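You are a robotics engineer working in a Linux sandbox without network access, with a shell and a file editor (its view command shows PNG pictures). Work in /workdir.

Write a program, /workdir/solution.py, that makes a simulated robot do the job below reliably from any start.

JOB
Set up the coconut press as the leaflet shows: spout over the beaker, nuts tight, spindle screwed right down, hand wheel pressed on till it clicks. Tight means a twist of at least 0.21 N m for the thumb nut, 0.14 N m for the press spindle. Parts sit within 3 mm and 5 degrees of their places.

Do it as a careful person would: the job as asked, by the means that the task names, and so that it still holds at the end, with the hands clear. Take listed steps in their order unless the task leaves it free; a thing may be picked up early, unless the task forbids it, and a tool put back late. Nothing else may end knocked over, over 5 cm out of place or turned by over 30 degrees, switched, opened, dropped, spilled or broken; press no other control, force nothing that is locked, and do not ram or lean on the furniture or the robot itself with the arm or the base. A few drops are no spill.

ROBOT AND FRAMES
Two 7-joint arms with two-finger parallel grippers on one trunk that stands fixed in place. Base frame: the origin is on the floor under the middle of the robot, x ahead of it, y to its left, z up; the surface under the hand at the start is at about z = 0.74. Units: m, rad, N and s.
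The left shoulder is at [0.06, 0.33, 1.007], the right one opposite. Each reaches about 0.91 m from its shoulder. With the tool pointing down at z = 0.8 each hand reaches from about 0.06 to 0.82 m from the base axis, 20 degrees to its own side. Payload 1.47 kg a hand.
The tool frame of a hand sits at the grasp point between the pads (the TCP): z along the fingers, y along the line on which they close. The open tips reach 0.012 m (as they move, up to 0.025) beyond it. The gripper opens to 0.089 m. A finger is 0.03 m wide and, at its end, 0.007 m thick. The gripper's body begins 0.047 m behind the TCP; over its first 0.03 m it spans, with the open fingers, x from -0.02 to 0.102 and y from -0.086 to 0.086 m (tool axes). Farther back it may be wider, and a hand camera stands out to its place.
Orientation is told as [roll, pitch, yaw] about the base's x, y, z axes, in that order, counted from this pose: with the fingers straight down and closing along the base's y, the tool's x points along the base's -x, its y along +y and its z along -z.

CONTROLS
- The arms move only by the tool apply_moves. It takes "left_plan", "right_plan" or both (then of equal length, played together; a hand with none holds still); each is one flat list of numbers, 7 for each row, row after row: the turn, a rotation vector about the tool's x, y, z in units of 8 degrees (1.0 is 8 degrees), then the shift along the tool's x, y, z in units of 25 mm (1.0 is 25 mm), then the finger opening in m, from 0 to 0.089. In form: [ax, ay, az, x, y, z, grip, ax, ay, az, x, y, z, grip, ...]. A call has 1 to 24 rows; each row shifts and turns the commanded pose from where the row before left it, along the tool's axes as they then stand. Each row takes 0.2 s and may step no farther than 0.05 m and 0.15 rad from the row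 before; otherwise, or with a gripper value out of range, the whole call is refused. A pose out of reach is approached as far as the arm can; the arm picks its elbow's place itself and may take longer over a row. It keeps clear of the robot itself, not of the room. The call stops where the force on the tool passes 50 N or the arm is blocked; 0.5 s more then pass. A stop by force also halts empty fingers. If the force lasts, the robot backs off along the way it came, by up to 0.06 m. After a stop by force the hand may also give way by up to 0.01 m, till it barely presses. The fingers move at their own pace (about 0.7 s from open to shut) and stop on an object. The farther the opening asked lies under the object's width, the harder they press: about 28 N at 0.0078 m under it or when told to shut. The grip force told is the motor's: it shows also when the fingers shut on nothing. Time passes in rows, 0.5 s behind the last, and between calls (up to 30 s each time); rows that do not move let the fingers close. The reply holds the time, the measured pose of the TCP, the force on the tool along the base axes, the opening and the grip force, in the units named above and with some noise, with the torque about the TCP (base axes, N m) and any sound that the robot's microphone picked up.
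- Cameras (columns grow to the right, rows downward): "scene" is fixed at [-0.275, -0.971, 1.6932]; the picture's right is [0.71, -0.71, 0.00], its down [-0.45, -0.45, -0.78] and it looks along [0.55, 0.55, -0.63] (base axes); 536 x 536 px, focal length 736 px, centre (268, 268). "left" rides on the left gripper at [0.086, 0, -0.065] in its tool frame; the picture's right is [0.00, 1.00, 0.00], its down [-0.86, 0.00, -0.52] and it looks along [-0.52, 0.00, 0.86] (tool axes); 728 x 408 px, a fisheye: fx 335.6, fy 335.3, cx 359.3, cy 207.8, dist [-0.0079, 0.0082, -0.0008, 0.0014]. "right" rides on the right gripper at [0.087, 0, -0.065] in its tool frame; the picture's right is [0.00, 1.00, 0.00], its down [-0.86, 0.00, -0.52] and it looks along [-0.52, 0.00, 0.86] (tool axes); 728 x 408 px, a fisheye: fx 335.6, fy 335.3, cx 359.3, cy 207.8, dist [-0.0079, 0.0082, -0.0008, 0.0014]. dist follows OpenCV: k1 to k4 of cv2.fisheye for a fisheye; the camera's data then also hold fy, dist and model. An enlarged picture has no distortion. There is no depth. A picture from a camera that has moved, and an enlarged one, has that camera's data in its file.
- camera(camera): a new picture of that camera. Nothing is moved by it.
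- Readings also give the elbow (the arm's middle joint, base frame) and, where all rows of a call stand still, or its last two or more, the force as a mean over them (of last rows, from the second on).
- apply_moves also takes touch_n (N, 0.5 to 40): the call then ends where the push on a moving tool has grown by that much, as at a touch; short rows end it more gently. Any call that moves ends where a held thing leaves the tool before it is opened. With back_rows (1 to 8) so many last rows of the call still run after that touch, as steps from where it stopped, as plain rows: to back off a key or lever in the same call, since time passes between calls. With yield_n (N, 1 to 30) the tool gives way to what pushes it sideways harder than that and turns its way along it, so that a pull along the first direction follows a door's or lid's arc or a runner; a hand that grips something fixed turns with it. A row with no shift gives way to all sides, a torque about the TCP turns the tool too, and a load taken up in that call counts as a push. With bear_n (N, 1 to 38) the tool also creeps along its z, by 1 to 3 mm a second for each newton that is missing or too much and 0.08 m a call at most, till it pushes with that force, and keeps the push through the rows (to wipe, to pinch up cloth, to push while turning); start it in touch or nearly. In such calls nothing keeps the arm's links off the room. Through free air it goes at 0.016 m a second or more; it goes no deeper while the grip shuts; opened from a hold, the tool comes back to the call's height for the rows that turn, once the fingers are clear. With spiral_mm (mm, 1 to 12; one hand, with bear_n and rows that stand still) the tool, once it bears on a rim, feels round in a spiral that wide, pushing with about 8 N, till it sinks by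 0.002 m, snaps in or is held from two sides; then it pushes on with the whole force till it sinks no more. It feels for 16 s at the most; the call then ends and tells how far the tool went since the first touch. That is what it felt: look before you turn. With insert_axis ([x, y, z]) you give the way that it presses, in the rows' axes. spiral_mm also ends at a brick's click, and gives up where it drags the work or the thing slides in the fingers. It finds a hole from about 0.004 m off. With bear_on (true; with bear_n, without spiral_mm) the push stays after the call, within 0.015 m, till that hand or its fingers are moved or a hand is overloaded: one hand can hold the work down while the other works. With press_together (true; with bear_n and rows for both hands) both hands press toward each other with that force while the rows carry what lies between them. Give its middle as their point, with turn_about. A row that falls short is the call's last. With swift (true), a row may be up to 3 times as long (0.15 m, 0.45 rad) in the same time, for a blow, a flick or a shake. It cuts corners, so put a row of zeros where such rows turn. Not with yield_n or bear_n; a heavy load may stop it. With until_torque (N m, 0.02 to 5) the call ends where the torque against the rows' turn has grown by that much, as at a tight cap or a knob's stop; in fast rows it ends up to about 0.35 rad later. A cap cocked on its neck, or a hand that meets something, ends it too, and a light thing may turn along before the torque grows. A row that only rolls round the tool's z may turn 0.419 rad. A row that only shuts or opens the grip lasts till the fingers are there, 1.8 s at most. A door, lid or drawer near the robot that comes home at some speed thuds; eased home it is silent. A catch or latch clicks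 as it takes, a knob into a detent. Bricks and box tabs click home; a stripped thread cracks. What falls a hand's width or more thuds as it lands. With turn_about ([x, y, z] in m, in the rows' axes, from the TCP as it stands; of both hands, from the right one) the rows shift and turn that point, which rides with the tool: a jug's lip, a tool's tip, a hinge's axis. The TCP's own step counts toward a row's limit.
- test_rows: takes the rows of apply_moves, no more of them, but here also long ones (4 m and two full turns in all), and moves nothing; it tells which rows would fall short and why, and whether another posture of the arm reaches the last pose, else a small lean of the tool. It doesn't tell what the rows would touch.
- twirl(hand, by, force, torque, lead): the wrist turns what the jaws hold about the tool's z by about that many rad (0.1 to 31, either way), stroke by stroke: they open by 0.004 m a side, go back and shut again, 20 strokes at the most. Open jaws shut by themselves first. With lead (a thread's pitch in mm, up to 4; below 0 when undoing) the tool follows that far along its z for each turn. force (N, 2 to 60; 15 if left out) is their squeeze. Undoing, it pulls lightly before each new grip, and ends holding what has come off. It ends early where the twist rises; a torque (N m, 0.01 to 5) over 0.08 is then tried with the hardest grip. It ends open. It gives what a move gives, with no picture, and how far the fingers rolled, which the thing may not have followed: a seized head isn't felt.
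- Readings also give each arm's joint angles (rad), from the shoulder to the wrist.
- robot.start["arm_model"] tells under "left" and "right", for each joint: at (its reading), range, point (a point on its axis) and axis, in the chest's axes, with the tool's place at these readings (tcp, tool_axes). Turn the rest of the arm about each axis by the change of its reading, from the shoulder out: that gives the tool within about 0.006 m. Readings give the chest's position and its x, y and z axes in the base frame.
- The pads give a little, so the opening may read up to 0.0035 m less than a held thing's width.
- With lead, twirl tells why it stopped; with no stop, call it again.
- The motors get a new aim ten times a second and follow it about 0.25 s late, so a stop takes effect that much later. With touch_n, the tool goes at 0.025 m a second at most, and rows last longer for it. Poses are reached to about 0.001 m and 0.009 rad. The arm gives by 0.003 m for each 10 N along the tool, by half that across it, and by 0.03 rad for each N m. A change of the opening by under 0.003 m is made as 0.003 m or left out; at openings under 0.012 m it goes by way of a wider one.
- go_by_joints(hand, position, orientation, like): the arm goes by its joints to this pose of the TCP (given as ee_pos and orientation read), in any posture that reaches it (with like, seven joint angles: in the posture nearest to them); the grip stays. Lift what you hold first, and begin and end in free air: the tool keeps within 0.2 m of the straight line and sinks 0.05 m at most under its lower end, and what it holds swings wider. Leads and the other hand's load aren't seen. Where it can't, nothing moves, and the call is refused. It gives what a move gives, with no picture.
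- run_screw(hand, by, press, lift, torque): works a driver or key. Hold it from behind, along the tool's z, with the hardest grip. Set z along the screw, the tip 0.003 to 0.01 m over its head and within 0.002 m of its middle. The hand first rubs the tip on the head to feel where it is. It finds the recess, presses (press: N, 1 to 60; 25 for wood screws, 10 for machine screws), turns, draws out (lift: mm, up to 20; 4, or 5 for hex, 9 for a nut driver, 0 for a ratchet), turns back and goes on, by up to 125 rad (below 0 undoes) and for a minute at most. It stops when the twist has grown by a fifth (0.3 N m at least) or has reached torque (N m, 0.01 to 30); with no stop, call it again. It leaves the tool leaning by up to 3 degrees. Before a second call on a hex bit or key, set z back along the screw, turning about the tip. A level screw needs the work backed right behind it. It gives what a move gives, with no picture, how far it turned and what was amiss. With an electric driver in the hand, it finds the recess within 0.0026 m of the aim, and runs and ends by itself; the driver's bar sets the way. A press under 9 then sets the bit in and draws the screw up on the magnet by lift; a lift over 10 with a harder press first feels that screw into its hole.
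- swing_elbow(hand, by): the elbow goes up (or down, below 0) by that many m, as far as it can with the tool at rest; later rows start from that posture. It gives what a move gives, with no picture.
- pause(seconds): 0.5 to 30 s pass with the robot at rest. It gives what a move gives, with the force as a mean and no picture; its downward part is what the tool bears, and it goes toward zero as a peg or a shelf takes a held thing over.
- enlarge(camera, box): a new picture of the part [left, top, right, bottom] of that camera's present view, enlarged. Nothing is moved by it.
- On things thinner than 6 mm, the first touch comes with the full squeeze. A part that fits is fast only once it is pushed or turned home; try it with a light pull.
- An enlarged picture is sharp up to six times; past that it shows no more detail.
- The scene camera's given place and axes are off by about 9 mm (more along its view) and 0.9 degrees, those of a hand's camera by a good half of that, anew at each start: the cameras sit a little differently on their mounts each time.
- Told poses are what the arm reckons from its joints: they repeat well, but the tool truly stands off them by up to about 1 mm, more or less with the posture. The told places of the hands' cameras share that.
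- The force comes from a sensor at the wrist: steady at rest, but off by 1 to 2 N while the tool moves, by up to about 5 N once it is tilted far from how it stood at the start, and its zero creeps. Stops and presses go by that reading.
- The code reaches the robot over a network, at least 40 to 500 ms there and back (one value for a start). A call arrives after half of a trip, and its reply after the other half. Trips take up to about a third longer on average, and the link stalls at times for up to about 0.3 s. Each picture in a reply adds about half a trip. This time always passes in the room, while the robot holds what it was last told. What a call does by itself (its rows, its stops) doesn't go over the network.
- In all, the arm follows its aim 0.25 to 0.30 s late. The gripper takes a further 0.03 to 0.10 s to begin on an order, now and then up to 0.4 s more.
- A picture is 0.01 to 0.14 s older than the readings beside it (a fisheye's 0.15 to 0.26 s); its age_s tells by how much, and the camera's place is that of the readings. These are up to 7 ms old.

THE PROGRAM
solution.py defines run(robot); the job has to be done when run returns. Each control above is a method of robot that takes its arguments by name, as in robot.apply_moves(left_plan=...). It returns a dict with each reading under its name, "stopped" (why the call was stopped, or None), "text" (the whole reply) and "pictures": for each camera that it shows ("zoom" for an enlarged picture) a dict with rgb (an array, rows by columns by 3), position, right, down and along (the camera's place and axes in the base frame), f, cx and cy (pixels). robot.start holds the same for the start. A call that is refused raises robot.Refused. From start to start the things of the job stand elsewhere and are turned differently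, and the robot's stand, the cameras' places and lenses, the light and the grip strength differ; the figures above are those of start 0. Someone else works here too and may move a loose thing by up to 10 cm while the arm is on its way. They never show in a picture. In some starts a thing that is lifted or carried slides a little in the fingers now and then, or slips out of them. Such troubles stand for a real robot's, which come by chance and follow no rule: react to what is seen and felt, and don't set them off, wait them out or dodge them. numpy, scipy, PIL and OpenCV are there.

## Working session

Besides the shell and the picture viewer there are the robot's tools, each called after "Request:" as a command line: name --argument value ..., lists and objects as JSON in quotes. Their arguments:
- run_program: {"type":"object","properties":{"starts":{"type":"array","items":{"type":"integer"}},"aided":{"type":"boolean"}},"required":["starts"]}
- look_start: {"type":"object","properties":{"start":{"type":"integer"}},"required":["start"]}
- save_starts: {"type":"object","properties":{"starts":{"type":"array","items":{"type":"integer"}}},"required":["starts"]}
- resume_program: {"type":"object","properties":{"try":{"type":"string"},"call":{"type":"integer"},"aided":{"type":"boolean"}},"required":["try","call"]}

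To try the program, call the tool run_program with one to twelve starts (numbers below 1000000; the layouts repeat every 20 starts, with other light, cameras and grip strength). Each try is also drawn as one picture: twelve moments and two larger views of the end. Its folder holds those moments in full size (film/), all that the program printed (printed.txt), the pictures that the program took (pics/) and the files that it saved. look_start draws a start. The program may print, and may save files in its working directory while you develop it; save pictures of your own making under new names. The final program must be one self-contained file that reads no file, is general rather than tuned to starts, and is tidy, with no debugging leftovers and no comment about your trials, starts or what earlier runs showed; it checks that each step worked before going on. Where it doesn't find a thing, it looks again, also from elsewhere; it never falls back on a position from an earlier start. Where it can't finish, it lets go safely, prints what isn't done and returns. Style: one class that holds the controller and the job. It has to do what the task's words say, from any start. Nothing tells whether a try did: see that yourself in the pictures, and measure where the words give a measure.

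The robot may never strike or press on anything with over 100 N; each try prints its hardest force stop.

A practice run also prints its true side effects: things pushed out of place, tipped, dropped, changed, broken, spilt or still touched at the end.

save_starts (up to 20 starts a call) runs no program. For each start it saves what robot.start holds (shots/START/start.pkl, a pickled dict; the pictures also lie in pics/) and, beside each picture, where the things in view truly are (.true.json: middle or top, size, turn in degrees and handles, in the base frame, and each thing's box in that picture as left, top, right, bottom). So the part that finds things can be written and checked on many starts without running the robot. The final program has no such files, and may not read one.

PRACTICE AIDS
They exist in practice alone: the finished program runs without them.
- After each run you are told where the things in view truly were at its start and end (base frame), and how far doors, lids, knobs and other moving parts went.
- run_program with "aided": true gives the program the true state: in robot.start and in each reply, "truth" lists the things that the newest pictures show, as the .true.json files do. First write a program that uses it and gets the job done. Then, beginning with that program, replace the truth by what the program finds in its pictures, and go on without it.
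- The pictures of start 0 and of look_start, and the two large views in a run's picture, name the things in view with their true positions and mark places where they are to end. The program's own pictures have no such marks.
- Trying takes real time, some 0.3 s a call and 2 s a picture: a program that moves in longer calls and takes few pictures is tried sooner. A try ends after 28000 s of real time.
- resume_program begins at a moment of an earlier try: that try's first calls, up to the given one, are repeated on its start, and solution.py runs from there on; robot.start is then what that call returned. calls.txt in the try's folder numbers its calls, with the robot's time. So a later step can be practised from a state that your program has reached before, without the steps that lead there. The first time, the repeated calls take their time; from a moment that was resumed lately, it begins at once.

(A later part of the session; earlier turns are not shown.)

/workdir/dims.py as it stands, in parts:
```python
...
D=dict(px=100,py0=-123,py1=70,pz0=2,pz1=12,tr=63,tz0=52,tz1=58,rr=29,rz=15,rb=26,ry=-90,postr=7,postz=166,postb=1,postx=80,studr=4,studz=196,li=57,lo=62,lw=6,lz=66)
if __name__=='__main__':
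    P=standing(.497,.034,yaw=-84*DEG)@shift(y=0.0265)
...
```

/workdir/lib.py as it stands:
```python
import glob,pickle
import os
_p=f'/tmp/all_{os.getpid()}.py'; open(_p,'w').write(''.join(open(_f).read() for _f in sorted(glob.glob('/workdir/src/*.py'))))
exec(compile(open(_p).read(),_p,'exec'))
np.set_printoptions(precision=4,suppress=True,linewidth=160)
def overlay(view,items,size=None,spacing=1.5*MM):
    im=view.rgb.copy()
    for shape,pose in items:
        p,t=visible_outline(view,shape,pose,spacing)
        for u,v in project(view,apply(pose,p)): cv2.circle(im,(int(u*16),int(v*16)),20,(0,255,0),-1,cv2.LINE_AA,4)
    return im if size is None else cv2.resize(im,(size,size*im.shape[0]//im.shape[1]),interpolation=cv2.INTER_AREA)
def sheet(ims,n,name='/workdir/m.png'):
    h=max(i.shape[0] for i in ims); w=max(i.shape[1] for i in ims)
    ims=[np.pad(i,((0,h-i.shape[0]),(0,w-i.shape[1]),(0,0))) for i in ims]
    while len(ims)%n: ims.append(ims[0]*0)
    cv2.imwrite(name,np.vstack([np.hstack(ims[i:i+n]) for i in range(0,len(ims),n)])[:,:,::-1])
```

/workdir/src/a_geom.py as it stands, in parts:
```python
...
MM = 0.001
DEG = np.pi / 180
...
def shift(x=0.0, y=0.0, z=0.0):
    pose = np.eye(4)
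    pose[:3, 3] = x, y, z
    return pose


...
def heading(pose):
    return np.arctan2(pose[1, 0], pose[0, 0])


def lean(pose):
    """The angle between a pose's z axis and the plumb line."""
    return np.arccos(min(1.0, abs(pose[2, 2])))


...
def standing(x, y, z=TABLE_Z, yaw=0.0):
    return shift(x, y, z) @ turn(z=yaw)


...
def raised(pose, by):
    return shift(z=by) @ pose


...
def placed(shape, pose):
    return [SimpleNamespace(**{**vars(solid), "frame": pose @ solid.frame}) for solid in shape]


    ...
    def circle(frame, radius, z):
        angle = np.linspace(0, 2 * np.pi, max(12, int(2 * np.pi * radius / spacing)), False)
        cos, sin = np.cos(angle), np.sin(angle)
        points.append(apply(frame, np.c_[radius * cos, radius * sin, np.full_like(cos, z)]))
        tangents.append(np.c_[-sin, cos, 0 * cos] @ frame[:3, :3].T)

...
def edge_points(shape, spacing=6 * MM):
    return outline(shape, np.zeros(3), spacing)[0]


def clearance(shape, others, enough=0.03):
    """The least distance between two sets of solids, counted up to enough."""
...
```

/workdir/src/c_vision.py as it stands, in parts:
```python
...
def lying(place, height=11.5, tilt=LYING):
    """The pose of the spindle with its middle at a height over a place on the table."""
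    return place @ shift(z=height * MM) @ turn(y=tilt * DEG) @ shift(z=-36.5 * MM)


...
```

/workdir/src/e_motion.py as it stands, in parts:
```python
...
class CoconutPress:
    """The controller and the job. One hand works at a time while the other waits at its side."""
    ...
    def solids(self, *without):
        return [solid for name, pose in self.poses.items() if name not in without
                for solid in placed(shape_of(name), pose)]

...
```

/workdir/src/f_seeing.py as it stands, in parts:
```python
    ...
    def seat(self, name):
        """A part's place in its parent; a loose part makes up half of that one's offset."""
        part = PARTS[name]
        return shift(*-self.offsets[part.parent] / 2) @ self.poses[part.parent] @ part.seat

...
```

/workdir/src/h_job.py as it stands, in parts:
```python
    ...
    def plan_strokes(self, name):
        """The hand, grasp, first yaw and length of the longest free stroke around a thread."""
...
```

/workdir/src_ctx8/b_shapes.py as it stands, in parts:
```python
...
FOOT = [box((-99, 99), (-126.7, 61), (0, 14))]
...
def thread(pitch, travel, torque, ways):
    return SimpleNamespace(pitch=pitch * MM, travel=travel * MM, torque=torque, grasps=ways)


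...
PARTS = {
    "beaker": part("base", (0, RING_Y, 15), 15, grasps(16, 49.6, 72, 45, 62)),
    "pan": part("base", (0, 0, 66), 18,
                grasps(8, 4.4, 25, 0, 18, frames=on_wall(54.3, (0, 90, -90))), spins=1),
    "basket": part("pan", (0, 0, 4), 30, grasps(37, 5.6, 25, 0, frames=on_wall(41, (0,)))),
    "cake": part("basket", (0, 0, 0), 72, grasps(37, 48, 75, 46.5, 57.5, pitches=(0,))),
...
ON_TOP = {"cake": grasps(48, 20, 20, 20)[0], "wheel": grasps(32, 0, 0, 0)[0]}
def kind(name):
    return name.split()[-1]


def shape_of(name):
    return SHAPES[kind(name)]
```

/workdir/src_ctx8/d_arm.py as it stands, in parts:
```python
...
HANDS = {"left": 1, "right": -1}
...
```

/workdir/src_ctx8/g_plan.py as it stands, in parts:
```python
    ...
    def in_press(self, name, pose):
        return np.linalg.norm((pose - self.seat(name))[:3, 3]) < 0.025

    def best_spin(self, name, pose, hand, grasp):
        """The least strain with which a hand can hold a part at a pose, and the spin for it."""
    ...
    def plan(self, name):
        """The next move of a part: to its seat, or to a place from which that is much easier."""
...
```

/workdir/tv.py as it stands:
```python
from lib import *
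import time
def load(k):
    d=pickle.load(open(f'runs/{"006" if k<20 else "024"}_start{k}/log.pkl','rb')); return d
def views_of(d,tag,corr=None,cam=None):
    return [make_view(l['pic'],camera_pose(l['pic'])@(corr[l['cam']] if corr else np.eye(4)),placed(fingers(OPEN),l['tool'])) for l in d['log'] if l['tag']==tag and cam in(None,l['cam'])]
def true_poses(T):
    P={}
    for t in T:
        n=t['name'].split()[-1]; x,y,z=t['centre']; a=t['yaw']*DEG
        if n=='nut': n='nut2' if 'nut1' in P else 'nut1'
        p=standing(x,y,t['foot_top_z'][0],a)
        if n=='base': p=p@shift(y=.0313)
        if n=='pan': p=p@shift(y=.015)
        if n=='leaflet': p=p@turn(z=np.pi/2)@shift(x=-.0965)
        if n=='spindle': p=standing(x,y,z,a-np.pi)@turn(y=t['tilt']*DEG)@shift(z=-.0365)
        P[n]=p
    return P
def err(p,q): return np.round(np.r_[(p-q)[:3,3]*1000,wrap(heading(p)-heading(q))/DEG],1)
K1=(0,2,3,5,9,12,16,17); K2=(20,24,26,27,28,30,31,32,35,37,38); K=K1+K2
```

```bash
cd /workdir && sed -n 40,270p src/a_geom.py; cat src/b_shapes.py src/d_arm.py
```

```text
def inverse(pose):
    return np.linalg.inv(pose)


def apply(pose, points):
    return np.asarray(points) @ pose[:3, :3].T + pose[:3, 3]


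def rotation_vector(pose):
    return Rotation.from_matrix(pose[:3, :3]).as_rotvec()


def heading(pose):
    return np.arctan2(pose[1, 0], pose[0, 0])


def lean(pose):
    """The angle between a pose's z axis and the plumb line."""
    return np.arccos(min(1.0, abs(pose[2, 2])))


def tilt_of(pose):
    """How far a part is tipped from upright, in degrees."""
    return np.arccos(np.clip(pose[2, 2], -1, 1)) / DEG


def wrap(angle):
    return (angle + np.pi) % (2 * np.pi) - np.pi


def apart(a, b):
    """The level distance between two poses."""
    return np.linalg.norm(a[:2, 3] - b[:2, 3])


def standing(x, y, z=TABLE_Z, yaw=0.0):
    return shift(x, y, z) @ turn(z=yaw)


def pointing_down(x, y, z, yaw):
    """A tool pose with the fingers down and the camera on the side that yaw points to."""
    return standing(x, y, z, yaw) @ turn(x=np.pi)


def raised(pose, by):
    return shift(z=by) @ pose


def at_height(pose, z):
    return raised(pose, z - pose[2, 3])


# --------------------------------------------------------------------------------- solids

def tube(radius, low, high, bore=0.0, bevel=0.0, x=0.0, y=0.0, drawn=True):
    return SimpleNamespace(round=True, frame=shift(x * MM, y * MM, (low + high) / 2 * MM),
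                           half=np.array([radius, radius, (high - low) / 2]) * MM,
                           bore=bore * MM, bevel=bevel * MM, drawn=drawn)


def box(xs, ys, zs, yaw=0.0, drawn=True):
    spans = np.array([xs, ys, zs], float) * MM
    return SimpleNamespace(round=False, frame=turn(z=yaw * DEG) @ shift(*spans.mean(1)),
                           half=np.abs(spans[:, 1] - spans[:, 0]) / 2, drawn=drawn)


def rod(start, end, radius):
    """A tube between two points."""
    length = np.linalg.norm(end - start)
    x, y, z = (end - start) / length
    return placed([tube(radius, 0, length / MM)],
                  standing(*start, np.arctan2(y, x)) @ turn(y=np.arccos(z)))


def placed(shape, pose):
    return [SimpleNamespace(**{**vars(solid), "frame": pose @ solid.frame}) for solid in shape]


def distance_to(shape, points):
    """How far each point is from the nearest solid; below zero inside one."""
    nearest = np.full(len(points), np.inf)
    for solid in shape:
        local = (points - solid.frame[:3, 3]) @ solid.frame[:3, :3]
        if solid.round:
            radius = np.hypot(local[:, 0], local[:, 1])
            across = radius - solid.half[0]
            if solid.bore:
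                across = np.maximum(across, solid.bore - radius)
            beyond = np.c_[across, np.abs(local[:, 2]) - solid.half[2]]
        else:
            beyond = np.abs(local) - solid.half
        outside = np.linalg.norm(np.maximum(beyond, 0), axis=1)
        nearest = np.minimum(nearest, outside + np.minimum(beyond.max(1), 0))
    return nearest


def lowest(shape):
    return min(solid.frame[2, 3] - np.abs(solid.frame[2, :3]) @ solid.half for solid in shape)


def in_the_way(shape, points, eye):
    """The solids that come near the lines from some points to the eye."""
    if not shape or not len(points):
        return []
    middle = points.mean(0)
    sight = (eye - middle) / np.linalg.norm(eye - middle)
    aside = np.linalg.norm(np.cross([solid.frame[:3, 3] for solid in shape] - eye, sight), axis=1)
    sizes = np.linalg.norm([solid.half for solid in shape], axis=1)
    return itertools.compress(shape, aside - sizes < np.linalg.norm(points - middle, axis=1).max())


def hidden_by(shape, points, eye):
    """Which points have a solid between them and the eye."""
    hidden = np.zeros(len(points), bool)
    for solid in in_the_way(shape, points, eye):
        start = (points - solid.frame[:3, 3]) @ solid.frame[:3, :3]
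        ray = (eye - points) @ solid.frame[:3, :3] + 1e-9

        def through_cylinder(radius):
            a, b = (ray[:, :2] ** 2).sum(1), (ray[:, :2] * start[:, :2]).sum(1)
            root = np.sqrt(np.maximum(b * b - a * ((start[:, :2] ** 2).sum(1) - radius ** 2), 0))
            return (-b - root) / a, (-b + root) / a

        half = solid.half - [0, 0, solid.bevel] if solid.round else solid.half
        ends = np.stack([(-half - start) / ray, (half - start) / ray])
        enter, leave = np.maximum(ends.min(0).max(1), 0), np.minimum(ends.max(0).min(1), 1)
        hollow = 0
        if solid.round:
            near, far = through_cylinder(half[0])
            enter, leave = np.maximum(enter, near), np.minimum(leave, far)
            near, far = through_cylinder(solid.bore)
            hollow = np.maximum(np.minimum(leave, far) - np.maximum(enter, near), 0)
        hidden |= (leave - enter - hollow) * np.linalg.norm(ray, axis=1) > 0.3 * MM
    return hidden


def outline(shape, eye, spacing):
    """Points and directions along the edges and silhouettes of solids, as seen from the eye."""
    points, tangents = [np.zeros((0, 3))], [np.zeros((0, 3))]

    def line(frame, a, b):
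        length = np.linalg.norm(b - a)
        count = int(length / spacing + 0.3)
        if count:
            points.append(apply(frame, a + np.outer((np.arange(count) + 0.5) / count, b - a)))
            tangents.append(np.tile(frame[:3, :3] @ (b - a) / length, (count, 1)))

    def circle(frame, radius, z):
        angle = np.linspace(0, 2 * np.pi, max(12, int(2 * np.pi * radius / spacing)), False)
        cos, sin = np.cos(angle), np.sin(angle)
        points.append(apply(frame, np.c_[radius * cos, radius * sin, np.full_like(cos, z)]))
        tangents.append(np.c_[-sin, cos, 0 * cos] @ frame[:3, :3].T)

    for solid in shape:
        if solid.round:
            radius, _, top = solid.half
            for side in (-1, 1):
                circle(solid.frame, radius, side * (top - solid.bevel))
                if solid.bevel:
                    circle(solid.frame, radius - solid.bevel, side * top)
                if solid.bore:
                    circle(solid.frame, solid.bore, side * top)
            x, y, _ = apply(inverse(solid.frame), eye)
            if np.hypot(x, y) > radius:
                for side in (-1, 1):
                    angle = np.arctan2(y, x) + side * np.arccos(radius / np.hypot(x, y))
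                    end = np.array([radius * np.cos(angle), radius * np.sin(angle),
                                    top - solid.bevel])
                    line(solid.frame, end * [1, 1, -1], end)
        else:
            for axis, a, b in itertools.product(range(3), (-1, 1), (-1, 1)):
                line(solid.frame, np.roll([-1, a, b], axis) * solid.half,
                     np.roll([1, a, b], axis) * solid.half)
    return np.vstack(points), np.vstack(tangents)


def edge_points(shape, spacing=6 * MM):
    return outline(shape, np.zeros(3), spacing)[0]


def clearance(shape, others, enough=0.03):
    """The least distance between two sets of solids, counted up to enough."""
    def near(some, rest):
        gaps = distance_to(rest, np.reshape([solid.frame[:3, 3] for solid in some], (-1, 3)))
        return [solid for solid, gap in zip(some, gaps)
                if gap < enough + np.linalg.norm(solid.half)]

    others = near(others, shape)
    shape = near(shape, others)
    return min(distance_to(a, edge_points(b)).min(initial=enough)
               for a, b in ((shape, others), (others, shape)))


def floor_under(solids, x, y):
    """The height of the highest surface at a place."""
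    heights = TABLE_Z + np.arange(0, 0.2, MM)
    inside = distance_to(solids, np.c_[np.tile([x, y], (len(heights), 1)), heights]) < 0.5 * MM
    return heights[inside].max(initial=TABLE_Z)


def ruggedness(peaks, corners, width):
    """The length of a way, weighted with the height of whatever peaks lie within a width of it."""
    total = 0
    for start, end in zip(corners, corners[1:]):
        spots = np.linspace(start, end, 41)[1::2, None]
        near = np.linalg.norm(spots - peaks[:, :2], axis=2) < width
        tops = (near * (peaks[:, 2] - TABLE_Z)).max(1)
        total += np.linalg.norm(end - start) * (0.04 + tops.mean())
    return total


def overlaps(shape, solids):
    """Whether a shape takes up room that some solids take up already."""
    core = [SimpleNamespace(**{**vars(solid), "half": np.maximum(solid.half - 2.5 * MM, 0.1 * MM),
                               "bore": 0, "bevel": 0}) for solid in shape]
    return distance_to(solids, edge_points(core)).min() < -0.5 * MM


def is_resting(shape, solids):
    """Whether a shape touches the table or some solids, and reaches into neither."""
    gap = min(lowest(shape) - TABLE_Z, clearance(shape, solids))
    return -2 * MM < gap < 3 * MM and not overlaps(shape, solids)


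# ------------------------------------------------------------------------ the press's parts
# The base's frame lies on the table under the press's axis: x runs through the posts and the
# beaker's ring is on -y. Every other part has its frame in the middle of its underside.

POST_X, RING_Y = 82, -94
LYING = 81  # The tilt of the spindle when it lies on its head and its tip.
FOOT = [box((-99, 99), (-126.7, 61), (0, 14))]
RING = [tube(28.7, 14, 19.2, bore=25.4, y=RING_Y)]
PLATFORM = [tube(63.3, 58.5, 66), tube(24, 14, 58.5, drawn=False),
            *[box((57, 63.3), (-7, 7), (66, 73), yaw) for yaw in (45, 135, 225, 315)]]
POSTS = [tube(7.8, 12, 162, bevel=1.7, x=x) for x in (-POST_X, POST_X)]
STUDS = [tube(3.85, 161, 196, bevel=0.8, x=x) for x in (-POST_X, POST_X)]
BUSH = [tube(13.5, 16, 21, bore=7.65)]
SHAPES = {
    "base": PLATFORM + FOOT + RING + POSTS + STUDS,
    "leaflet": placed([box((0, 3), (-210, 210), (0, 306))], turn(y=30 * DEG)),
    "beaker": [tube(24.9, 0, 40.2, bore=21.9), tube(23.5, -0.4, 3, drawn=False)],
    "pan": [tube(56, 0, 26, bore=52.7), tube(52.7, 0, 4, drawn=False),
            box((-11.8, -9.3), (-84, -55), (0, 16)), box((9.3, 11.8), (-84, -55), (0, 16)),
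            box((-9.3, 9.3), (-84.5, -50), (0, 3.5)),
            *[box(radii, (-4, 4), heights, yaw) for yaw in (45, 135, 225, 315)
              for radii, heights in (((44, 47), (2, 9)), ((47, 52.5), (9, 14)))]],
    "basket": [tube(42.6, 0, 62, bore=39.9)],
    "dish": [box((-60, 60), (-60, 60), (0, 4), drawn=False),
             *[box((56, 60), (-60, 60), (0, 10), yaw) for yaw in (0, 90, 180, 270)]],
    "cake": [tube(27.4, 0, 48, bevel=2.6)],
    "plate": [tube(38.8, 1.5, 7), tube(12, 4, 38, bevel=2)],
    "bar": BUSH + [box((-100, 100), (-15.8, 15.8), (0, 16)),
                   *[tube(4.9, 0, 16, x=x) for x in (-POST_X, POST_X)]],
    "nut": [tube(14.4, 4, 16, bore=4.3), tube(9, 0, 4, bore=4.3, drawn=False)],
    "holder": [tube(13.4, 5, 30.2, bore=8.1), box((-28, 28), (-28, 28), (0, 5))],
    "spindle": [tube(13.5, 42, 60, bevel=1.5), tube(4.8, 59, 73, bevel=1),
                tube(5.5, 0, 43, bevel=1), *[tube(7, z, z + 1.2) for z in np.arange(3.9, 41, 4)]],
    "wheel": [tube(27.7, 17.5, 30), tube(11, 0, 17.5)],
}
RESTING_TILTS = {"beaker": (0, 90, 180), "pan": (0,), "basket": (0, 90), "cake": (0, 90),
                 "plate": (0, 131, 180), "bar": (0, 90), "nut": (0, 90, 180),
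                 "spindle": (0,), "wheel": (0, 46, 90, 180)}


def tip_reach(gap):
    """How far the finger tips stand beyond the tool point; their linkage swings on an arc."""
    return np.sqrt(0.055 ** 2 - (gap / 2 - 0.009) ** 2) - 0.030


def fingers(gap):
    """The four solids of the pads and the four of their linkage, in the tool frame."""
    pad, tip = gap / 2 / MM, tip_reach(gap) / MM
    return [box((-width, width), (side * pad, side * (pad + thick)), (tip - end, tip - start))
            for width, thick, start, end in
            ((15, 7, 0, 20), (15, 13, 20, 38), (15, 24, 38, 50), (16, 42, 50, 95))
            for side in (-1, 1)]


GRIPPER = [box((-20, 20), (-45, 45), (-77, -47)), box((-38, 38), (-55, 55), (-150, -77)),
           box((68, 118), (-18, 18), (-105, -55)), box((38, 105), (-9, 9), (-150, -95)),
           tube(50, -300, -150)]


def grasps(height, width, opening, squeeze, release=None, pitches=(0, 12, -12, 20, -20, 30, -30),
           frames=(np.eye(4),), cost=0.0):
    """Ways to hold a part, with the finger tips down to a height on a frame's z axis."""
    return [SimpleNamespace(
        pose=frame @ pointing_down(0, 0, height * MM, 0) @ turn(y=pitch * DEG)
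        @ shift(x=pitch / 3 * MM, z=-tip_reach(width * MM)),
        width=width * MM, opening=opening * MM, squeeze=squeeze * MM,
        release=(release or opening) * MM, cost=cost + abs(pitch - pitches[0]) / 20)
        for pitch in pitches for frame in frames]


def part(parent, seat, free, ways, spins=24, thread=None):
    """Where a part goes in its parent, how far above that it is free, and how it is held."""
    return SimpleNamespace(
        parent=parent, seat=shift(*np.multiply(seat, MM)), free=free * MM, grasps=ways,
        spins=[turn(z=2 * np.pi * index / spins) for index in range(spins)], thread=thread)


def thread(pitch, travel, torque, ways):
    return SimpleNamespace(pitch=pitch * MM, travel=travel * MM, torque=torque, grasps=ways)


def on_wall(radius, yaws):
    return [turn(z=yaw * DEG) @ standing(0, radius * MM, 0, flip)
            for yaw in yaws for flip in (0, np.pi)]


def from_any_side(middle, *fingering, off_centre=9):
    """Ways to hold a round part across its width, however it has fallen."""
    return grasps(*fingering, pitches=(0,), frames=[
        shift(z=middle * MM) @ turn(y=angle * DEG) @ shift(x=aside * MM)
        for angle in range(0, 360, 30) for aside in (0, off_centre, -off_centre)])


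def beside_head(tilt, yaw):
    return shift(z=51 * MM) @ turn(y=-tilt * DEG) @ turn(z=yaw * DEG)


BAR_GRASPS = [*grasps(4.5, 31.8, 48, 0),
              *grasps(3, 31.8, 44, 0, cost=2, frames=[shift(x=-0.025), shift(x=0.025)]),
              *grasps(3, 31.8, 40, 0, cost=8, frames=[shift(x=-0.05), shift(x=0.05)])]
NUT_GRASPS = grasps(5, 29.6, 50, 0, 40)
HEAD_GRASPS = grasps(44, 26.6, 45, 0, 40)
SPINDLE_GRASPS = [*grasps(-9.5, 26.6, 42, 0, pitches=(26, 0, -20),
                          frames=[beside_head(LYING, 180)]),
                  *HEAD_GRASPS[:1],
                  *grasps(7.8, 18, 32, 0, pitches=(0,), cost=3,
                          frames=[beside_head(90, 90), beside_head(90, -90)])]
PARTS = {
    "beaker": part("base", (0, RING_Y, 15), 15, grasps(16, 49.6, 72, 45, 62)),
    "pan": part("base", (0, 0, 66), 18,
                grasps(8, 4.4, 25, 0, 18, frames=on_wall(54.3, (0, 90, -90))), spins=1),
    "basket": part("pan", (0, 0, 4), 30, grasps(37, 5.6, 25, 0, frames=on_wall(41, (0,)))),
    "cake": part("basket", (0, 0, 0), 72, grasps(37, 48, 75, 46.5, 57.5, pitches=(0,))),
    "plate": part("basket", (0, 0, 48), 24, grasps(18, 23.3, 50, 0, 35)),
    "bar": part("base", (0, 0, 162), 44, BAR_GRASPS, spins=2),
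    **{name: part("base", (x, 0, 185.3), 20, NUT_GRASPS,
                  thread=thread(1.25, 7.3, 0.21, NUT_GRASPS))
       for name, x in (("first nut", POST_X), ("second nut", -POST_X))},
    "spindle": part("bar", (0, 0, 14.5), 17, SPINDLE_GRASPS,
                    thread=thread(4, 20.2, 0.14, HEAD_GRASPS)),
    "wheel": part("bar", (0, 0, 54.5), 22, grasps(17, 55.1, 75, 0)),
}
FALLEN_GRASPS = {
    "beaker": from_any_side(20, -10, 49.6, 72, 45, 62),
    "basket": from_any_side(31, -3, 85, 89, 80),
    "cake": from_any_side(24, -10, 48, 75, 46.5),
    "plate": from_any_side(4, -6, 77.3, 89, 0),
    "bar": grasps(3, 20.8, 40, 0, 30, pitches=(0,),
                  frames=[shift(z=10.5 * MM) @ turn(x=roll * DEG) for roll in (90, -90)]),
    "nut": from_any_side(10, -3, 29.6, 46, 0, 40, off_centre=11.5),
    "wheel": from_any_side(23, -1, 55.1, 75, 0),
}
ON_TOP = {"cake": grasps(48, 20, 20, 20)[0], "wheel": grasps(32, 0, 0, 0)[0]}


def kind(name):
    return name.split()[-1]


def shape_of(name):
    return SHAPES[kind(name)]

# -------------------------------------------------------------------------------- the arms

HANDS = {"left": 1, "right": -1}
OPEN = 0.089
TRAVEL_Z, REST_Z = 1.04, 1.07
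OTHER_ARM = 0.29
ELBOW_UP = np.array([0, 0, 0, 1.6, 0, 1.3, 0])
POSE_SCATTER = np.diag([0.35 * MM] * 3 + [0.003] * 3) ** 2


def tool_pose(state, hand):
    pose = shift(*state[f"{hand}_ee_pos"])
    pose[:3, :3] = Rotation.from_euler("xyz", state[f"{hand}_orientation"]).as_matrix()
    return pose @ turn(y=np.pi)


def describe_arm(start, hand):
    model, picture, aim = start["arm_model"][hand], start["pictures"][hand], tool_pose(start, hand)
    chest, tool = np.array(start["chest position"]), shift(*model["tcp"])
    tool[:3, :3] = np.transpose(model["tool_axes"])
    return SimpleNamespace(
        side=HANDS[hand], chest=chest, shoulder=chest + model["point"][0], tool=tool,
        points=np.array(model["point"]), axes=np.array(model["axis"]),
        joints=np.array(model["at"]), limits=np.array(model["range"]),
        lens=make_view(picture, None), mount=inverse(aim) @ camera_pose(picture),
        correction=np.eye(4), aim=aim, doubt=POSE_SCATTER, grip=OPEN)


def forward(arm, joints):
    """The tool pose and each joint's point and axis."""
    pose, points, axes = shift(*arm.chest), [], []
    for point, axis, angle in zip(arm.points, arm.axes, joints - arm.joints):
        points.append(apply(pose, point))
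        axes.append(pose[:3, :3] @ axis)
        link = turn(*axis * angle)
        link[:3, 3] = point - link[:3, :3] @ point
        pose = pose @ link
    return pose @ arm.tool, np.array(points), np.array(axes)


def bearing(arm, point):
    return np.arctan2(point[1] - arm.shoulder[1], point[0] - arm.shoulder[0])


def split_pose(arm, pose):
    """A tool pose as position, tilt from plumb and roll against the arm's own direction."""
    axis = np.cross([0, 0, -1], pose[:3, 2])
    tilt = axis * lean(pose) / (np.linalg.norm(axis) + 1e-12)
    roll = wrap(heading(turn(*-tilt) @ pose) - bearing(arm, pose[:3, 3]))
    return np.array([*pose[:3, 3], *tilt[:2], roll])


def join_pose(arm, x, y, z, tilt_x, tilt_y, roll):
    upright = pointing_down(0, 0, 0, roll + bearing(arm, (x, y)))
    return shift(x, y, z) @ turn(tilt_x, tilt_y) @ upright


def rest_pose(arm):
    return join_pose(arm, 0.36, 0.52 * arm.side, REST_Z, 0, 0, 0)


def solve_arm(arm, pose):
    """Elbow-up joint angles and joint points for a tool pose; None where it is out of reach."""
    joints = ELBOW_UP.copy()
    joints[0] = -arm.side * bearing(arm, pose[:3, 3])
    joints[6] = arm.side * split_pose(arm, pose)[5]
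    for _ in range(25):
        tool, points, axes = forward(arm, joints)
        error = np.r_[pose[:3, 3] - tool[:3, 3], rotation_vector(pose @ inverse(tool))]
        if np.linalg.norm(error) < 0.5 * MM:
            return joints, points
        jacobian = np.c_[np.cross(axes, tool[:3, 3] - points), axes].T * [1, 1, 0, 1, 1, 1, 1]
        step = jacobian.T @ np.linalg.solve(jacobian @ jacobian.T + 1e-5 * np.eye(6), error)
        joints = joints + step / max(1, np.abs(step).max() / 0.5)
    return None


def joint_room(arm, joints):
    """How far a posture is from the joints' ends, a straight elbow and a straight wrist."""
    ends = np.minimum(joints - arm.limits[:, 0], arm.limits[:, 1] - joints)
    return min(ends[:6].min() - 0.1, ends[6] - 0.25, joints[3] - 0.7, joints[5] - 0.4)


def within_reach(arm, pose, spare=0.0):
    """The pose, drawn toward the shoulder as far as is needed to reach it with ease."""
    wrist = apply(pose, [0, 0, -0.247]) - arm.shoulder
    away = np.linalg.norm(wrist[:2])
    excess = max(0, away + spare - 0.076 - np.sqrt(0.636 ** 2 - wrist[2] ** 2))
    return shift(*-wrist[:2] / away * excess) @ pose


def backed_off(arm, pose):
    return within_reach(arm, pose @ shift(z=-0.075))


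def lifted(pose):
    """The tool pose in which a part has just come off the table."""
    return raised(pose, 5 * MM) @ shift(z=-0.03)


def column(arm, pose, top=TRAVEL_Z):
    """Poses from a pose up to a height, as plumb as the arm's reach allows."""
    heights = np.linspace(pose[2, 3], top, int(np.ceil(max(0, top - pose[2, 3]) / 0.045)) + 1)
    return [pose, *[within_reach(arm, at_height(pose, z)) for z in heights[1:]]]


def lookout(arm, place, yaw, aside=0.02):
    """A pose high up and clear of the trunk, from which the camera sees a place from one side."""
    above = pointing_down(max(place[0, 3], 0.29), place[1, 3], TRAVEL_Z, yaw)
    return within_reach(arm, above @ shift(x=aside), 0.02)


def straight_path(arm, start, end, step):
    """Poses from start to end, one a row, rolling the way that the wrist's range allows."""
    a, b = split_pose(arm, start), split_pose(arm, end)
    swing = np.linalg.norm((b - a)[3:5]) + abs(
        b[5] - a[5] + wrap(bearing(arm, b) - bearing(arm, a)))
    count = int(np.ceil(max(1, np.linalg.norm((b - a)[:3]) / step, swing / 0.13)))
    while True:
        path = [join_pose(arm, *values) for values in np.linspace(a, b, count + 1)]
        if all(np.linalg.norm(rotation_vector(inverse(p) @ q)) < 0.14
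               for p, q in zip(path, path[1:])):
            return path[1:]
        count += 1


def path_through(arm, corners, step):
    return [pose for start, end in zip(corners, corners[1:])
            for pose in straight_path(arm, start, end, step)]


def strain(arm, tool, gap, solids, load=()):
    """How awkward a tool pose is; infinite where it is out of reach or hits something."""
    solved = arm.side * tool[1, 3] > -0.3 and solve_arm(arm, tool)
    if not solved or joint_room(arm, solved[0]) < 0:
        return np.inf
    joints, points = solved
    if np.linalg.norm(points[5, :2] - arm.shoulder[:2] * [1, -1]) < OTHER_ARM:
        return np.inf
    pads, body = placed(fingers(gap)[:4], tool), placed(fingers(gap)[4:] + GRIPPER, tool)
    close = clearance(pads + placed(load, tool), solids, 0.012)
    if close < MM or lowest(pads) < TABLE_Z + MM or lowest(body) < TABLE_Z + 0.01:
        return np.inf
    wide = clearance(body + rod(points[3], points[5], 55), solids)
    if wide < 4 * MM:
        return np.inf
    return (np.exp(-joint_room(arm, joints) / 0.15) + np.exp(-close / (4 * MM))
            + 3 * np.exp(-wide / 0.01) + 0.02 * joints[6] ** 2 + max(0, -arm.side * tool[1, 3]))
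```

```bash
cd /workdir && ls -t *.py | tr '\n' ' '; grep -l "\.plan(" *.py; python - <<'E'
import json
print(json.dumps(json.load(open('shots/3/pics/000_scene.true.json')))[:1200])
E
```

```text
solution.py dev_log.py t5.py ex2.py ex1.py t4.py e2.py of2.py of.py sp1.py dev_up.py t3.py e1.py ck2.py dev_cake.py ck3.py t2.py t1.py sc.py dev_drop.py ck.py t.py tp2.py th.py ts.py tp.py pv.py ed.py rl.py lib.py tv5.py tv2.py tv.py tv6.py tv1.py dev_collect.py tv4.py tv3.py dev_x2.py mont.py dev_x1.py tr.py dev_t.py dims.py dimfit.py sift.py dev0.py solution.py
t2.py
tp.py
tp2.py
{"time_s": 0.0, "things": [{"name": "coconut press base", "centre": [0.598, -0.03, 0.838], "size": [0.2, 0.193, 0.196], "yaw": -180.0, "tilt": 0, "foot_top_z": [0.74, 0.936], "box": [239, 203, 340, 318]}, {"name": "milk beaker", "centre": [0.378, 0.148, 0.76], "size": [0.05, 0.05, 0.041], "yaw": 92.0, "tilt": 0, "foot_top_z": [0.74, 0.781]}, {"name": "spout pan", "centre": [0.568, 0.196, 0.753], "size": [0.112, 0.142, 0.026], "yaw": 98.0, "tilt": 0, "foot_top_z": [0.74, 0.766], "box": [171, 276, 193, 323]}, {"name": "press basket", "centre": [0.672, 0.443, 0.771], "size": [0.086, 0.086, 0.062], "yaw": 109.0, "tilt": 0, "foot_top_z": [0.74, 0.802], "box": [51, 262, 100, 306]}, {"name": "grated coconut cake", "centre": [0.525, 0.357, 0.768], "size": [0.055, 0.054, 0.048], "yaw": -80.0, "tilt": 0, "foot_top_z": [0.744, 0.792], "box": [109, 325, 136, 353]}, {"name": "pressing plate", "centre": [0.417, 0.015, 0.759], "size": [0.078, 0.078, 0.038], "yaw": -124.0, "tilt": 0, "foot_top_z": [0.74, 0.778], "box": [272, 336, 307, 372]}, {"name": "cross bar", "centre": [0.75, -0.375, 0.75], "size": [0.2, 0.032, 0.021], "yaw": -147.0, "tilt": 0, "foot_top_z": [0.74, 0.761], "box": [376, 151, 44
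```

```bash
cd /workdir && cat tp.py; echo -----; cat tp2.py; python - <<'E'
import json,glob
for s in range(20):
    T={}
    for f in glob.glob(f'shots/{s}/pics/*.true.json'):
        for t in json.load(open(f))['things']: T[t['name'],tuple(t['centre'])]=t
    o={}
    for (n,c),t in T.items(): o.setdefault(n.split()[-1],[]).append(f"{c[0]*100:.0f},{c[1]*100:.0f}"+(f"/{t['yaw']:.0f}" if n.split()[-1] in('base',) else ''))
    print(s,' '.join(f"{k[:3]} {' '.join(o.get(k,['?']))}" for k in ('base','beaker','pan','basket','cake','plate','bar','nut','spindle','wheel','holder')))
E
```

```text
from tv import *
import sys,tr
s0=pickle.load(open('shots/1/start.pkl','rb'))
for k in map(int,sys.argv[1:]):
    d=load(k); T=true_poses(d['truth']); j=CoconutPress(SimpleNamespace(start=s0))
    T['first nut']=T.pop('nut1'); T['second nut']=T.pop('nut2')
    Y={2:40,12:154,32:154,17:158,37:158,35:169,38:-27}
    if k in Y:
        c=T['spindle']@shift(z=.0365); T['spindle']=lying(standing(*c[:2,3],yaw=Y[k]*DEG),c[2,3]*1000-740,lean(c)/DEG)
    j.poses={n:p for n,p in T.items() if kind(n) in SHAPES}
    j.table=cv2.convexHull(np.float32([p[:2,3] for p in j.poses.values()]))
    o=f'{k}: '
    for n,p in PARTS.items():
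        for it in range(3):
            t=time.time()
            try: r=j.plan(n)
            except Trouble as e: o+=f' [{n} FAIL]'; break
            o+=f" {kind(n)[:4]} {r.hand[0]}{[g is r.grasp for g in p.grasps].index(True)} {r.cost:.1f}({time.time()-t:.0f}s)"; j.hand=r.hand
            j.poses[n]=r.goal
            if j.in_press(n,r.goal): break
            o+='RELAY'
        j.poses[n]=j.seat(n)
        if p.thread:
            t=time.time(); r=j.plan_strokes(n); o+=f" [{r.hand[0]} {lean(r.grasp.pose)/DEG:.0f} {r.angle:.1f} {time.time()-t:.0f}s]"; j.hand=r.hand
            j.poses[n]=raised(j.seat(n),-p.thread.travel)
    print(o,flush=True)
-----
from tv import *
import sys
s0=pickle.load(open('shots/1/start.pkl','rb'))
for k in map(int,sys.argv[1:]):
    rng=np.random.default_rng(k)
    d=load(k); T=true_poses(d['truth']); j=CoconutPress(SimpleNamespace(start=s0))
    T['first nut']=T.pop('nut1'); T['second nut']=T.pop('nut2')
    j.poses={n:p for n,p in T.items() if kind(n) in SHAPES}
    j.table=cv2.convexHull(np.float32([p[:2,3] for p in j.poses.values()]))
    for n,tilt in (('beaker',90),('beaker',180),('basket',90),('cake',90),('plate',131),('bar',90),('first nut',180),('wheel',46),('wheel',180)):
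        old=j.poses[n]
        while True:
            w=ways_to_rest(kind(n),standing(*(old[:2,3]+rng.normal(0,.03,2))),tilt,5); p=w[rng.integers(len(w))]
            if clearance(placed(shape_of(n),p),j.solids(n))>.002: break
        j.poses[n]=p; o=f'{k} {n} {tilt} at {np.round(p[:2,3],2)} dir {np.arctan2(p[1,2],p[0,2])/DEG:.0f} clr {clearance(placed(shape_of(n),p),j.solids(n))*1000:.0f}:'
        for it in range(4):
            t=time.time()
            try: r=j.plan(n)
            except Trouble as e: o+=f' FAIL({time.time()-t:.0f}s)'; break
            o+=f" {r.hand[0]} {r.cost:.1f} lean {lean(j.poses[n]@r.take@r.grasp.pose)/DEG:.0f}>{lean(r.goal@r.give@r.grasp.pose)/DEG:.0f} tilt {tilt_of(r.goal):.0f} ({time.time()-t:.0f}s);"
            j.poses[n]=r.goal; j.hand=r.hand
            if tilt_of(r.goal)<60: break
        j.poses[n]=old
        print(o,flush=True)
0 bas 38,-11/-42 bea 29,13 pan 46,11 bas 55,29 cak 38,29 pla 30,-32 bar 57,-46 nut 31,-44 41,-40 spi 42,-33 whe 46,-57 hol 43,-30
1 bas 50,3/-84 bea 30,13 pan 48,24 bas 52,42 cak 33,39 pla 30,-14 bar 55,-29 nut 33,-25 31,-44 spi 33,-2 whe 39,-33 hol 42,-21
2 bas 40,1/104 bea 33,23 pan 50,27 bas 48,44 cak 34,36 pla 34,-31 bar 57,-13 nut 25,-19 30,-45 spi 48,-20 whe 45,-40 hol 42,-21
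3 bas 60,-3/-180 bea 38,15 pan 57,20 bas 67,44 cak 52,36 pla 42,2 bar 75,-38 nut 46,-36 52,-46 spi 57,-18 whe 37,-18 hol 52,-26
4 bas 51,-7/79 bea 37,14 pan 56,16 bas 55,34 cak 37,28 pla 34,2 bar 74,-33 nut 41,-29 33,-46 spi 57,-34 whe 46,-48 hol 48,-26
5 bas 55,13/56 bea 36,3 pan 65,35 bas 68,53 cak 41,45 pla 39,-8 bar 73,-22 nut 36,-19 44,-34 spi 60,-10 whe 56,-31 hol 52,-11
6 bas 54,-6/-98 bea 49,14 pan 64,14 bas 60,29 cak 45,29 pla 37,-13 bar 66,-33 nut 44,-33 40,-42 spi 50,-18 whe 57,-36 hol 52,-26
7 bas 49,11/3 bea 34,26 pan 48,31 bas 50,54 cak 30,43 pla 28,16 bar 54,-25 nut 30,-24 33,-30 spi 32,-10 whe 44,-27 hol 42,-16
8 bas 48,-5/-88 bea 35,13 pan 56,18 bas 55,38 cak 36,32 pla 32,-25 bar 56,-28 nut 34,-43 29,-51 spi 42,-32 whe 45,-46 hol 48,-26
9 bas 41,9/87 bea 37,26 pan 58,32 bas 76,39 cak 44,49 pla 60,8 bar 58,-28 nut 46,-18 37,-25 spi 39,-10 whe 47,-31 hol 52,-11
10 bas 55,3/-13 bea 56,19 pan 60,33 bas 44,54 cak 42,39 pla 33,9 bar 63,-36 nut 37,-30 46,-27 spi 38,-14 whe 64,-27 hol 52,-16
11 bas 55,-0/-95 bea 39,7 pan 62,21 bas 64,36 cak 41,39 pla 66,-25 bar 58,-15 nut 39,-20 38,-35 spi 43,-30 whe 53,-33 hol 52,-21
12 bas 46,3/-10 bea 40,26 pan 56,29 bas 56,47 cak 38,42 pla 35,-18 bar 61,-29 nut 36,-29 37,-40 spi 49,-17 whe 50,-28 hol 51,-15
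13 bas 44,-4/-90 bea 26,17 pan 40,16 bas 60,31 cak 31,33 pla 27,-17 bar 56,-38 nut 30,-30 29,-36 spi 40,-18 whe 38,-47 hol 44,-25
14 bas 48,4/44 bea 33,26 pan 50,28 bas 62,48 cak 40,45 pla 33,-45 bar 64,-31 nut 38,-21 36,-29 spi 49,-29 whe 43,-36 hol 48,-16
15 bas 51,1/-102 bea 42,20 pan 58,26 bas 64,39 cak 41,32 pla 42,-18 bar 75,-34 nut 36,-28 35,-41 spi 53,-11 whe 52,-36 hol 56,-19
16 bas 60,2/-27 bea 41,14 pan 67,25 bas 71,45 cak 53,25 pla 40,-14 bar 78,-30 nut 43,-32 52,-44 spi 62,-14 whe 50,-30 hol 57,-21
17 bas 49,-2/-3 bea 26,10 pan 50,19 bas 57,38 cak 30,24 pla 26,-3 bar 57,-26 nut 26,-38 43,-53 spi 39,-26 whe 53,-43 hol 42,-30
18 bas 55,6/-62 bea 35,5 pan 61,29 bas 72,42 cak 43,29 pla 37,-16 bar 65,-21 nut 37,-26 45,-31 spi 54,-10 whe 54,-30 hol 49,-16
19 bas 57,1/167 bea 39,12 pan 60,22 bas 72,39 cak 41,27 pla 39,-19 bar 68,-27 nut 42,-29 38,-38 spi 52,-16 whe 49,-38 hol 52,-21
```

```bash
cd /workdir && sed -n 1,40p tv.py | cut -c1-220; cat > tp3.py <<'E'
from tv import *
import sys
s0=pickle.load(open('shots/1/start.pkl','rb'))
snaps={}
for f in sorted(glob.glob('runs/0[34][901]_start*/snap.pkl')):
    S=pickle.load(open(f,'rb')); k=int(f.split('start')[1].split('/')[0])%20
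    d=[S[n] for n in sorted(S) if 'dish' in S[n]['poses']]
    if d: snaps[k]=d[0]['poses']
for k in range(int(sys.argv[1]),int(sys.argv[2])):
    rng=np.random.default_rng(k); P=snaps[k%20]; j=CoconutPress(SimpleNamespace(start=s0)); j.poses={'leaflet':P['leaflet']}
    for n in ('base','holder','dish','pan','bar','basket','beaker','plate','spindle','wheel','first nut','second nut'):
        c=(P[n]@(FOOT[0].frame if n=='base' else shift(z=.0365) if n=='spindle' else np.eye(4)))[:2,3]
        for tries in range(999):
            xy=c+rng.normal(0,.025+tries*.001,2); y=rng.uniform(-np.pi,np.pi)
            p=standing(*xy,yaw=y)
            if n=='base': p=p@shift(y=-FOOT[0].frame[1,3])
            if n=='spindle': p=lying(p)
            if (.37 if n=='base' else .24)<xy[0]<(.62 if n=='base' else .79) and clearance(placed(shape_of(n),p),j.solids())>.018: break
        j.poses[n]=p
        if n=='dish': j.poses['cake']=raised(p,.004)
    j.table=cv2.convexHull(np.float32([p[:2,3] for p in j.poses.values()]))
    pickle.dump(dict(j.poses),open(f'/tmp/lay{k}.pkl','wb'))
    o=f"{k}: base {np.round(j.poses['base'][:2,3],2)} {heading(j.poses['base'])/DEG:.0f}"
    for n,p in PARTS.items():
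        for it in range(3):
            try: r=j.plan(n)
            except Trouble as e: o+=f' [{n} FAIL]'; break
            if r.cost>4 or not j.in_press(n,r.goal): o+=f" {kind(n)[:4]} {r.hand[0]}{[g is r.grasp for g in p.grasps].index(True)} {r.cost:.1f}"
            j.hand=r.hand; j.poses[n]=r.goal
            if j.in_press(n,r.goal): break
            o+='RELAY'
        j.poses[n]=j.seat(n)
        if p.thread:
            try:
                r=j.plan_strokes(n); j.hand=r.hand
                if r.angle<2: o+=f" [{n} {r.hand[0]} {lean(r.grasp.pose)/DEG:.0f} {r.angle:.1f}]"
            except Trouble: o+=f' [{n} strokes FAIL]'
            j.poses[n]=raised(j.seat(n),-p.thread.travel)
        if n in ON_TOP and min(j.best_spin(n,j.poses[n],h,ON_TOP[n])[0] for h in HANDS)==np.inf: o+=f' [{n} top FAIL]'
    print(o,flush=True)
E
export OMP_NUM_THREADS=1; (timeout 560 python tp3.py 0 40 > /tmp/a.txt 2>&1 &) ; timeout 560 python tp3.py 40 80 > /tmp/b.txt 2>&1; cat /tmp/a.txt /tmp/b.txt
```

```text
from lib import *
import time
def load(k):
    d=pickle.load(open(f'runs/{"006" if k<20 else "024"}_start{k}/log.pkl','rb')); return d
def views_of(d,tag,corr=None,cam=None):
    return [make_view(l['pic'],camera_pose(l['pic'])@(corr[l['cam']] if corr else np.eye(4)),placed(fingers(OPEN),l['tool'])) for l in d['log'] if l['tag']==tag and cam in(None,l['cam'])]
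def true_poses(T):
    P={}
    for t in T:
        n=t['name'].split()[-1]; x,y,z=t['centre']; a=t['yaw']*DEG
        if n=='nut': n='nut2' if 'nut1' in P else 'nut1'
        p=standing(x,y,t['foot_top_z'][0],a)
        if n=='base': p=p@shift(y=.0313)
        if n=='pan': p=p@shift(y=.015)
        if n=='leaflet': p=p@turn(z=np.pi/2)@shift(x=-.0965)
        if n=='spindle': p=standing(x,y,z,a-np.pi)@turn(y=t['tilt']*DEG)@shift(z=-.0365)
        P[n]=p
    return P
def err(p,q): return np.round(np.r_[(p-q)[:3,3]*1000,wrap(heading(p)-heading(q))/DEG],1)
K1=(0,2,3,5,9,12,16,17); K2=(20,24,26,27,28,30,31,32,35,37,38); K=K1+K2
0: base [ 0.39 -0.15] -165
1: base [0.48 0.09] -28
2: base [ 0.38 -0.02] 113 spin r4 3.8RELAY
3: base [ 0.6  -0.01] -24
4: base [ 0.49 -0.1 ] 171 pan l3 1.0RELAY spin r5 3.5RELAY
5: base [0.53 0.13] 6
6: base [0.59 0.01] -47 spin l5 4.1RELAY
7: base [0.46 0.11] 99
8: base [ 0.47 -0.07] -65
9: base [0.37 0.12] 37
10: base [ 0.49 -0.01] 118
11: base [0.53 0.06] 37
12: base [0.49 0.04] -112 spin l1 3.0RELAY
13: base [ 0.45 -0.13] 112 spin l5 4.1RELAY
14: base [0.47 0.03] 73 pan l5 1.0RELAY spin r1 3.0RELAY
15: base [0.46 0.02] 26
16: base [0.6  0.01] -146 [bar FAIL] spin r1 3.3RELAY
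17: base [ 0.48 -0.05] -41 spin r5 3.6RELAY
18: base [0.57 0.03] -79 spin r4 3.5RELAY
19: base [0.6  0.04] -81 spin l1 2.6RELAY
40: base [ 0.38 -0.17] 152
41: base [0.49 0.02] -135
42: base [ 0.38 -0.04] 129
43: base [ 0.61 -0.04] -173
44: base [ 0.51 -0.07] 129
45: base [0.51 0.11] 95
46: base [ 0.56 -0.02] -82 spin r1 3.1RELAY
47: base [0.48 0.14] -13
48: base [0.47 0.02] 5
49: base [0.44 0.15] -39
50: base [0.55 0.04] 17
51: base [ 0.56 -0.02] -88
52: base [0.43 0.06] 7
53: base [ 0.47 -0.04] -61 spin r5 3.5RELAY
54: base [0.47 0.01] -151
55: base [ 0.56 -0.07] -101 [spindle FAIL]
56: base [ 0.57 -0.  ] 173 spin l5 4.4RELAY
57: base [ 0.47 -0.03] 123 [cake FAIL] spin r5 3.5RELAY
58: base [0.57 0.06] -92 spin l4 4.2RELAY
59: base [0.57 0.02] -138 spin l1 2.6RELAY
```

```bash
cd /workdir && cat > tp4.py <<'E'
from tv import *
import sys
def plot(P,hi=None):
    im=np.full((420,720,3),255,np.uint8)
    for n,p in P.items():
        q=edge_points(placed(shape_of(n),p),2*MM)
        for x,y,z in q: cv2.circle(im,(int(360-y*550),int(520-x*550)),0,(255,0,0) if n==hi else (0,0,0),-1)
    return im
if __name__=='__main__':
    ims=[]
    for a in sys.argv[1:]:
        k,n=a.split(':'); P=pickle.load(open(f'/tmp/lay{k}.pkl','rb')); print(k,n,P[n][:2,3],heading(P[n])/DEG); ims.append(plot(P,n))
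    sheet(ims,2)
E
python tp4.py 16:bar 55:spindle 57:cake
```

```text
16 bar [ 0.7899 -0.2939] -79.92172344783548
55 spindle [ 0.6549 -0.0865] -88.95041855273942
57 cake [0.2719 0.2356] -75.28551644441232
```

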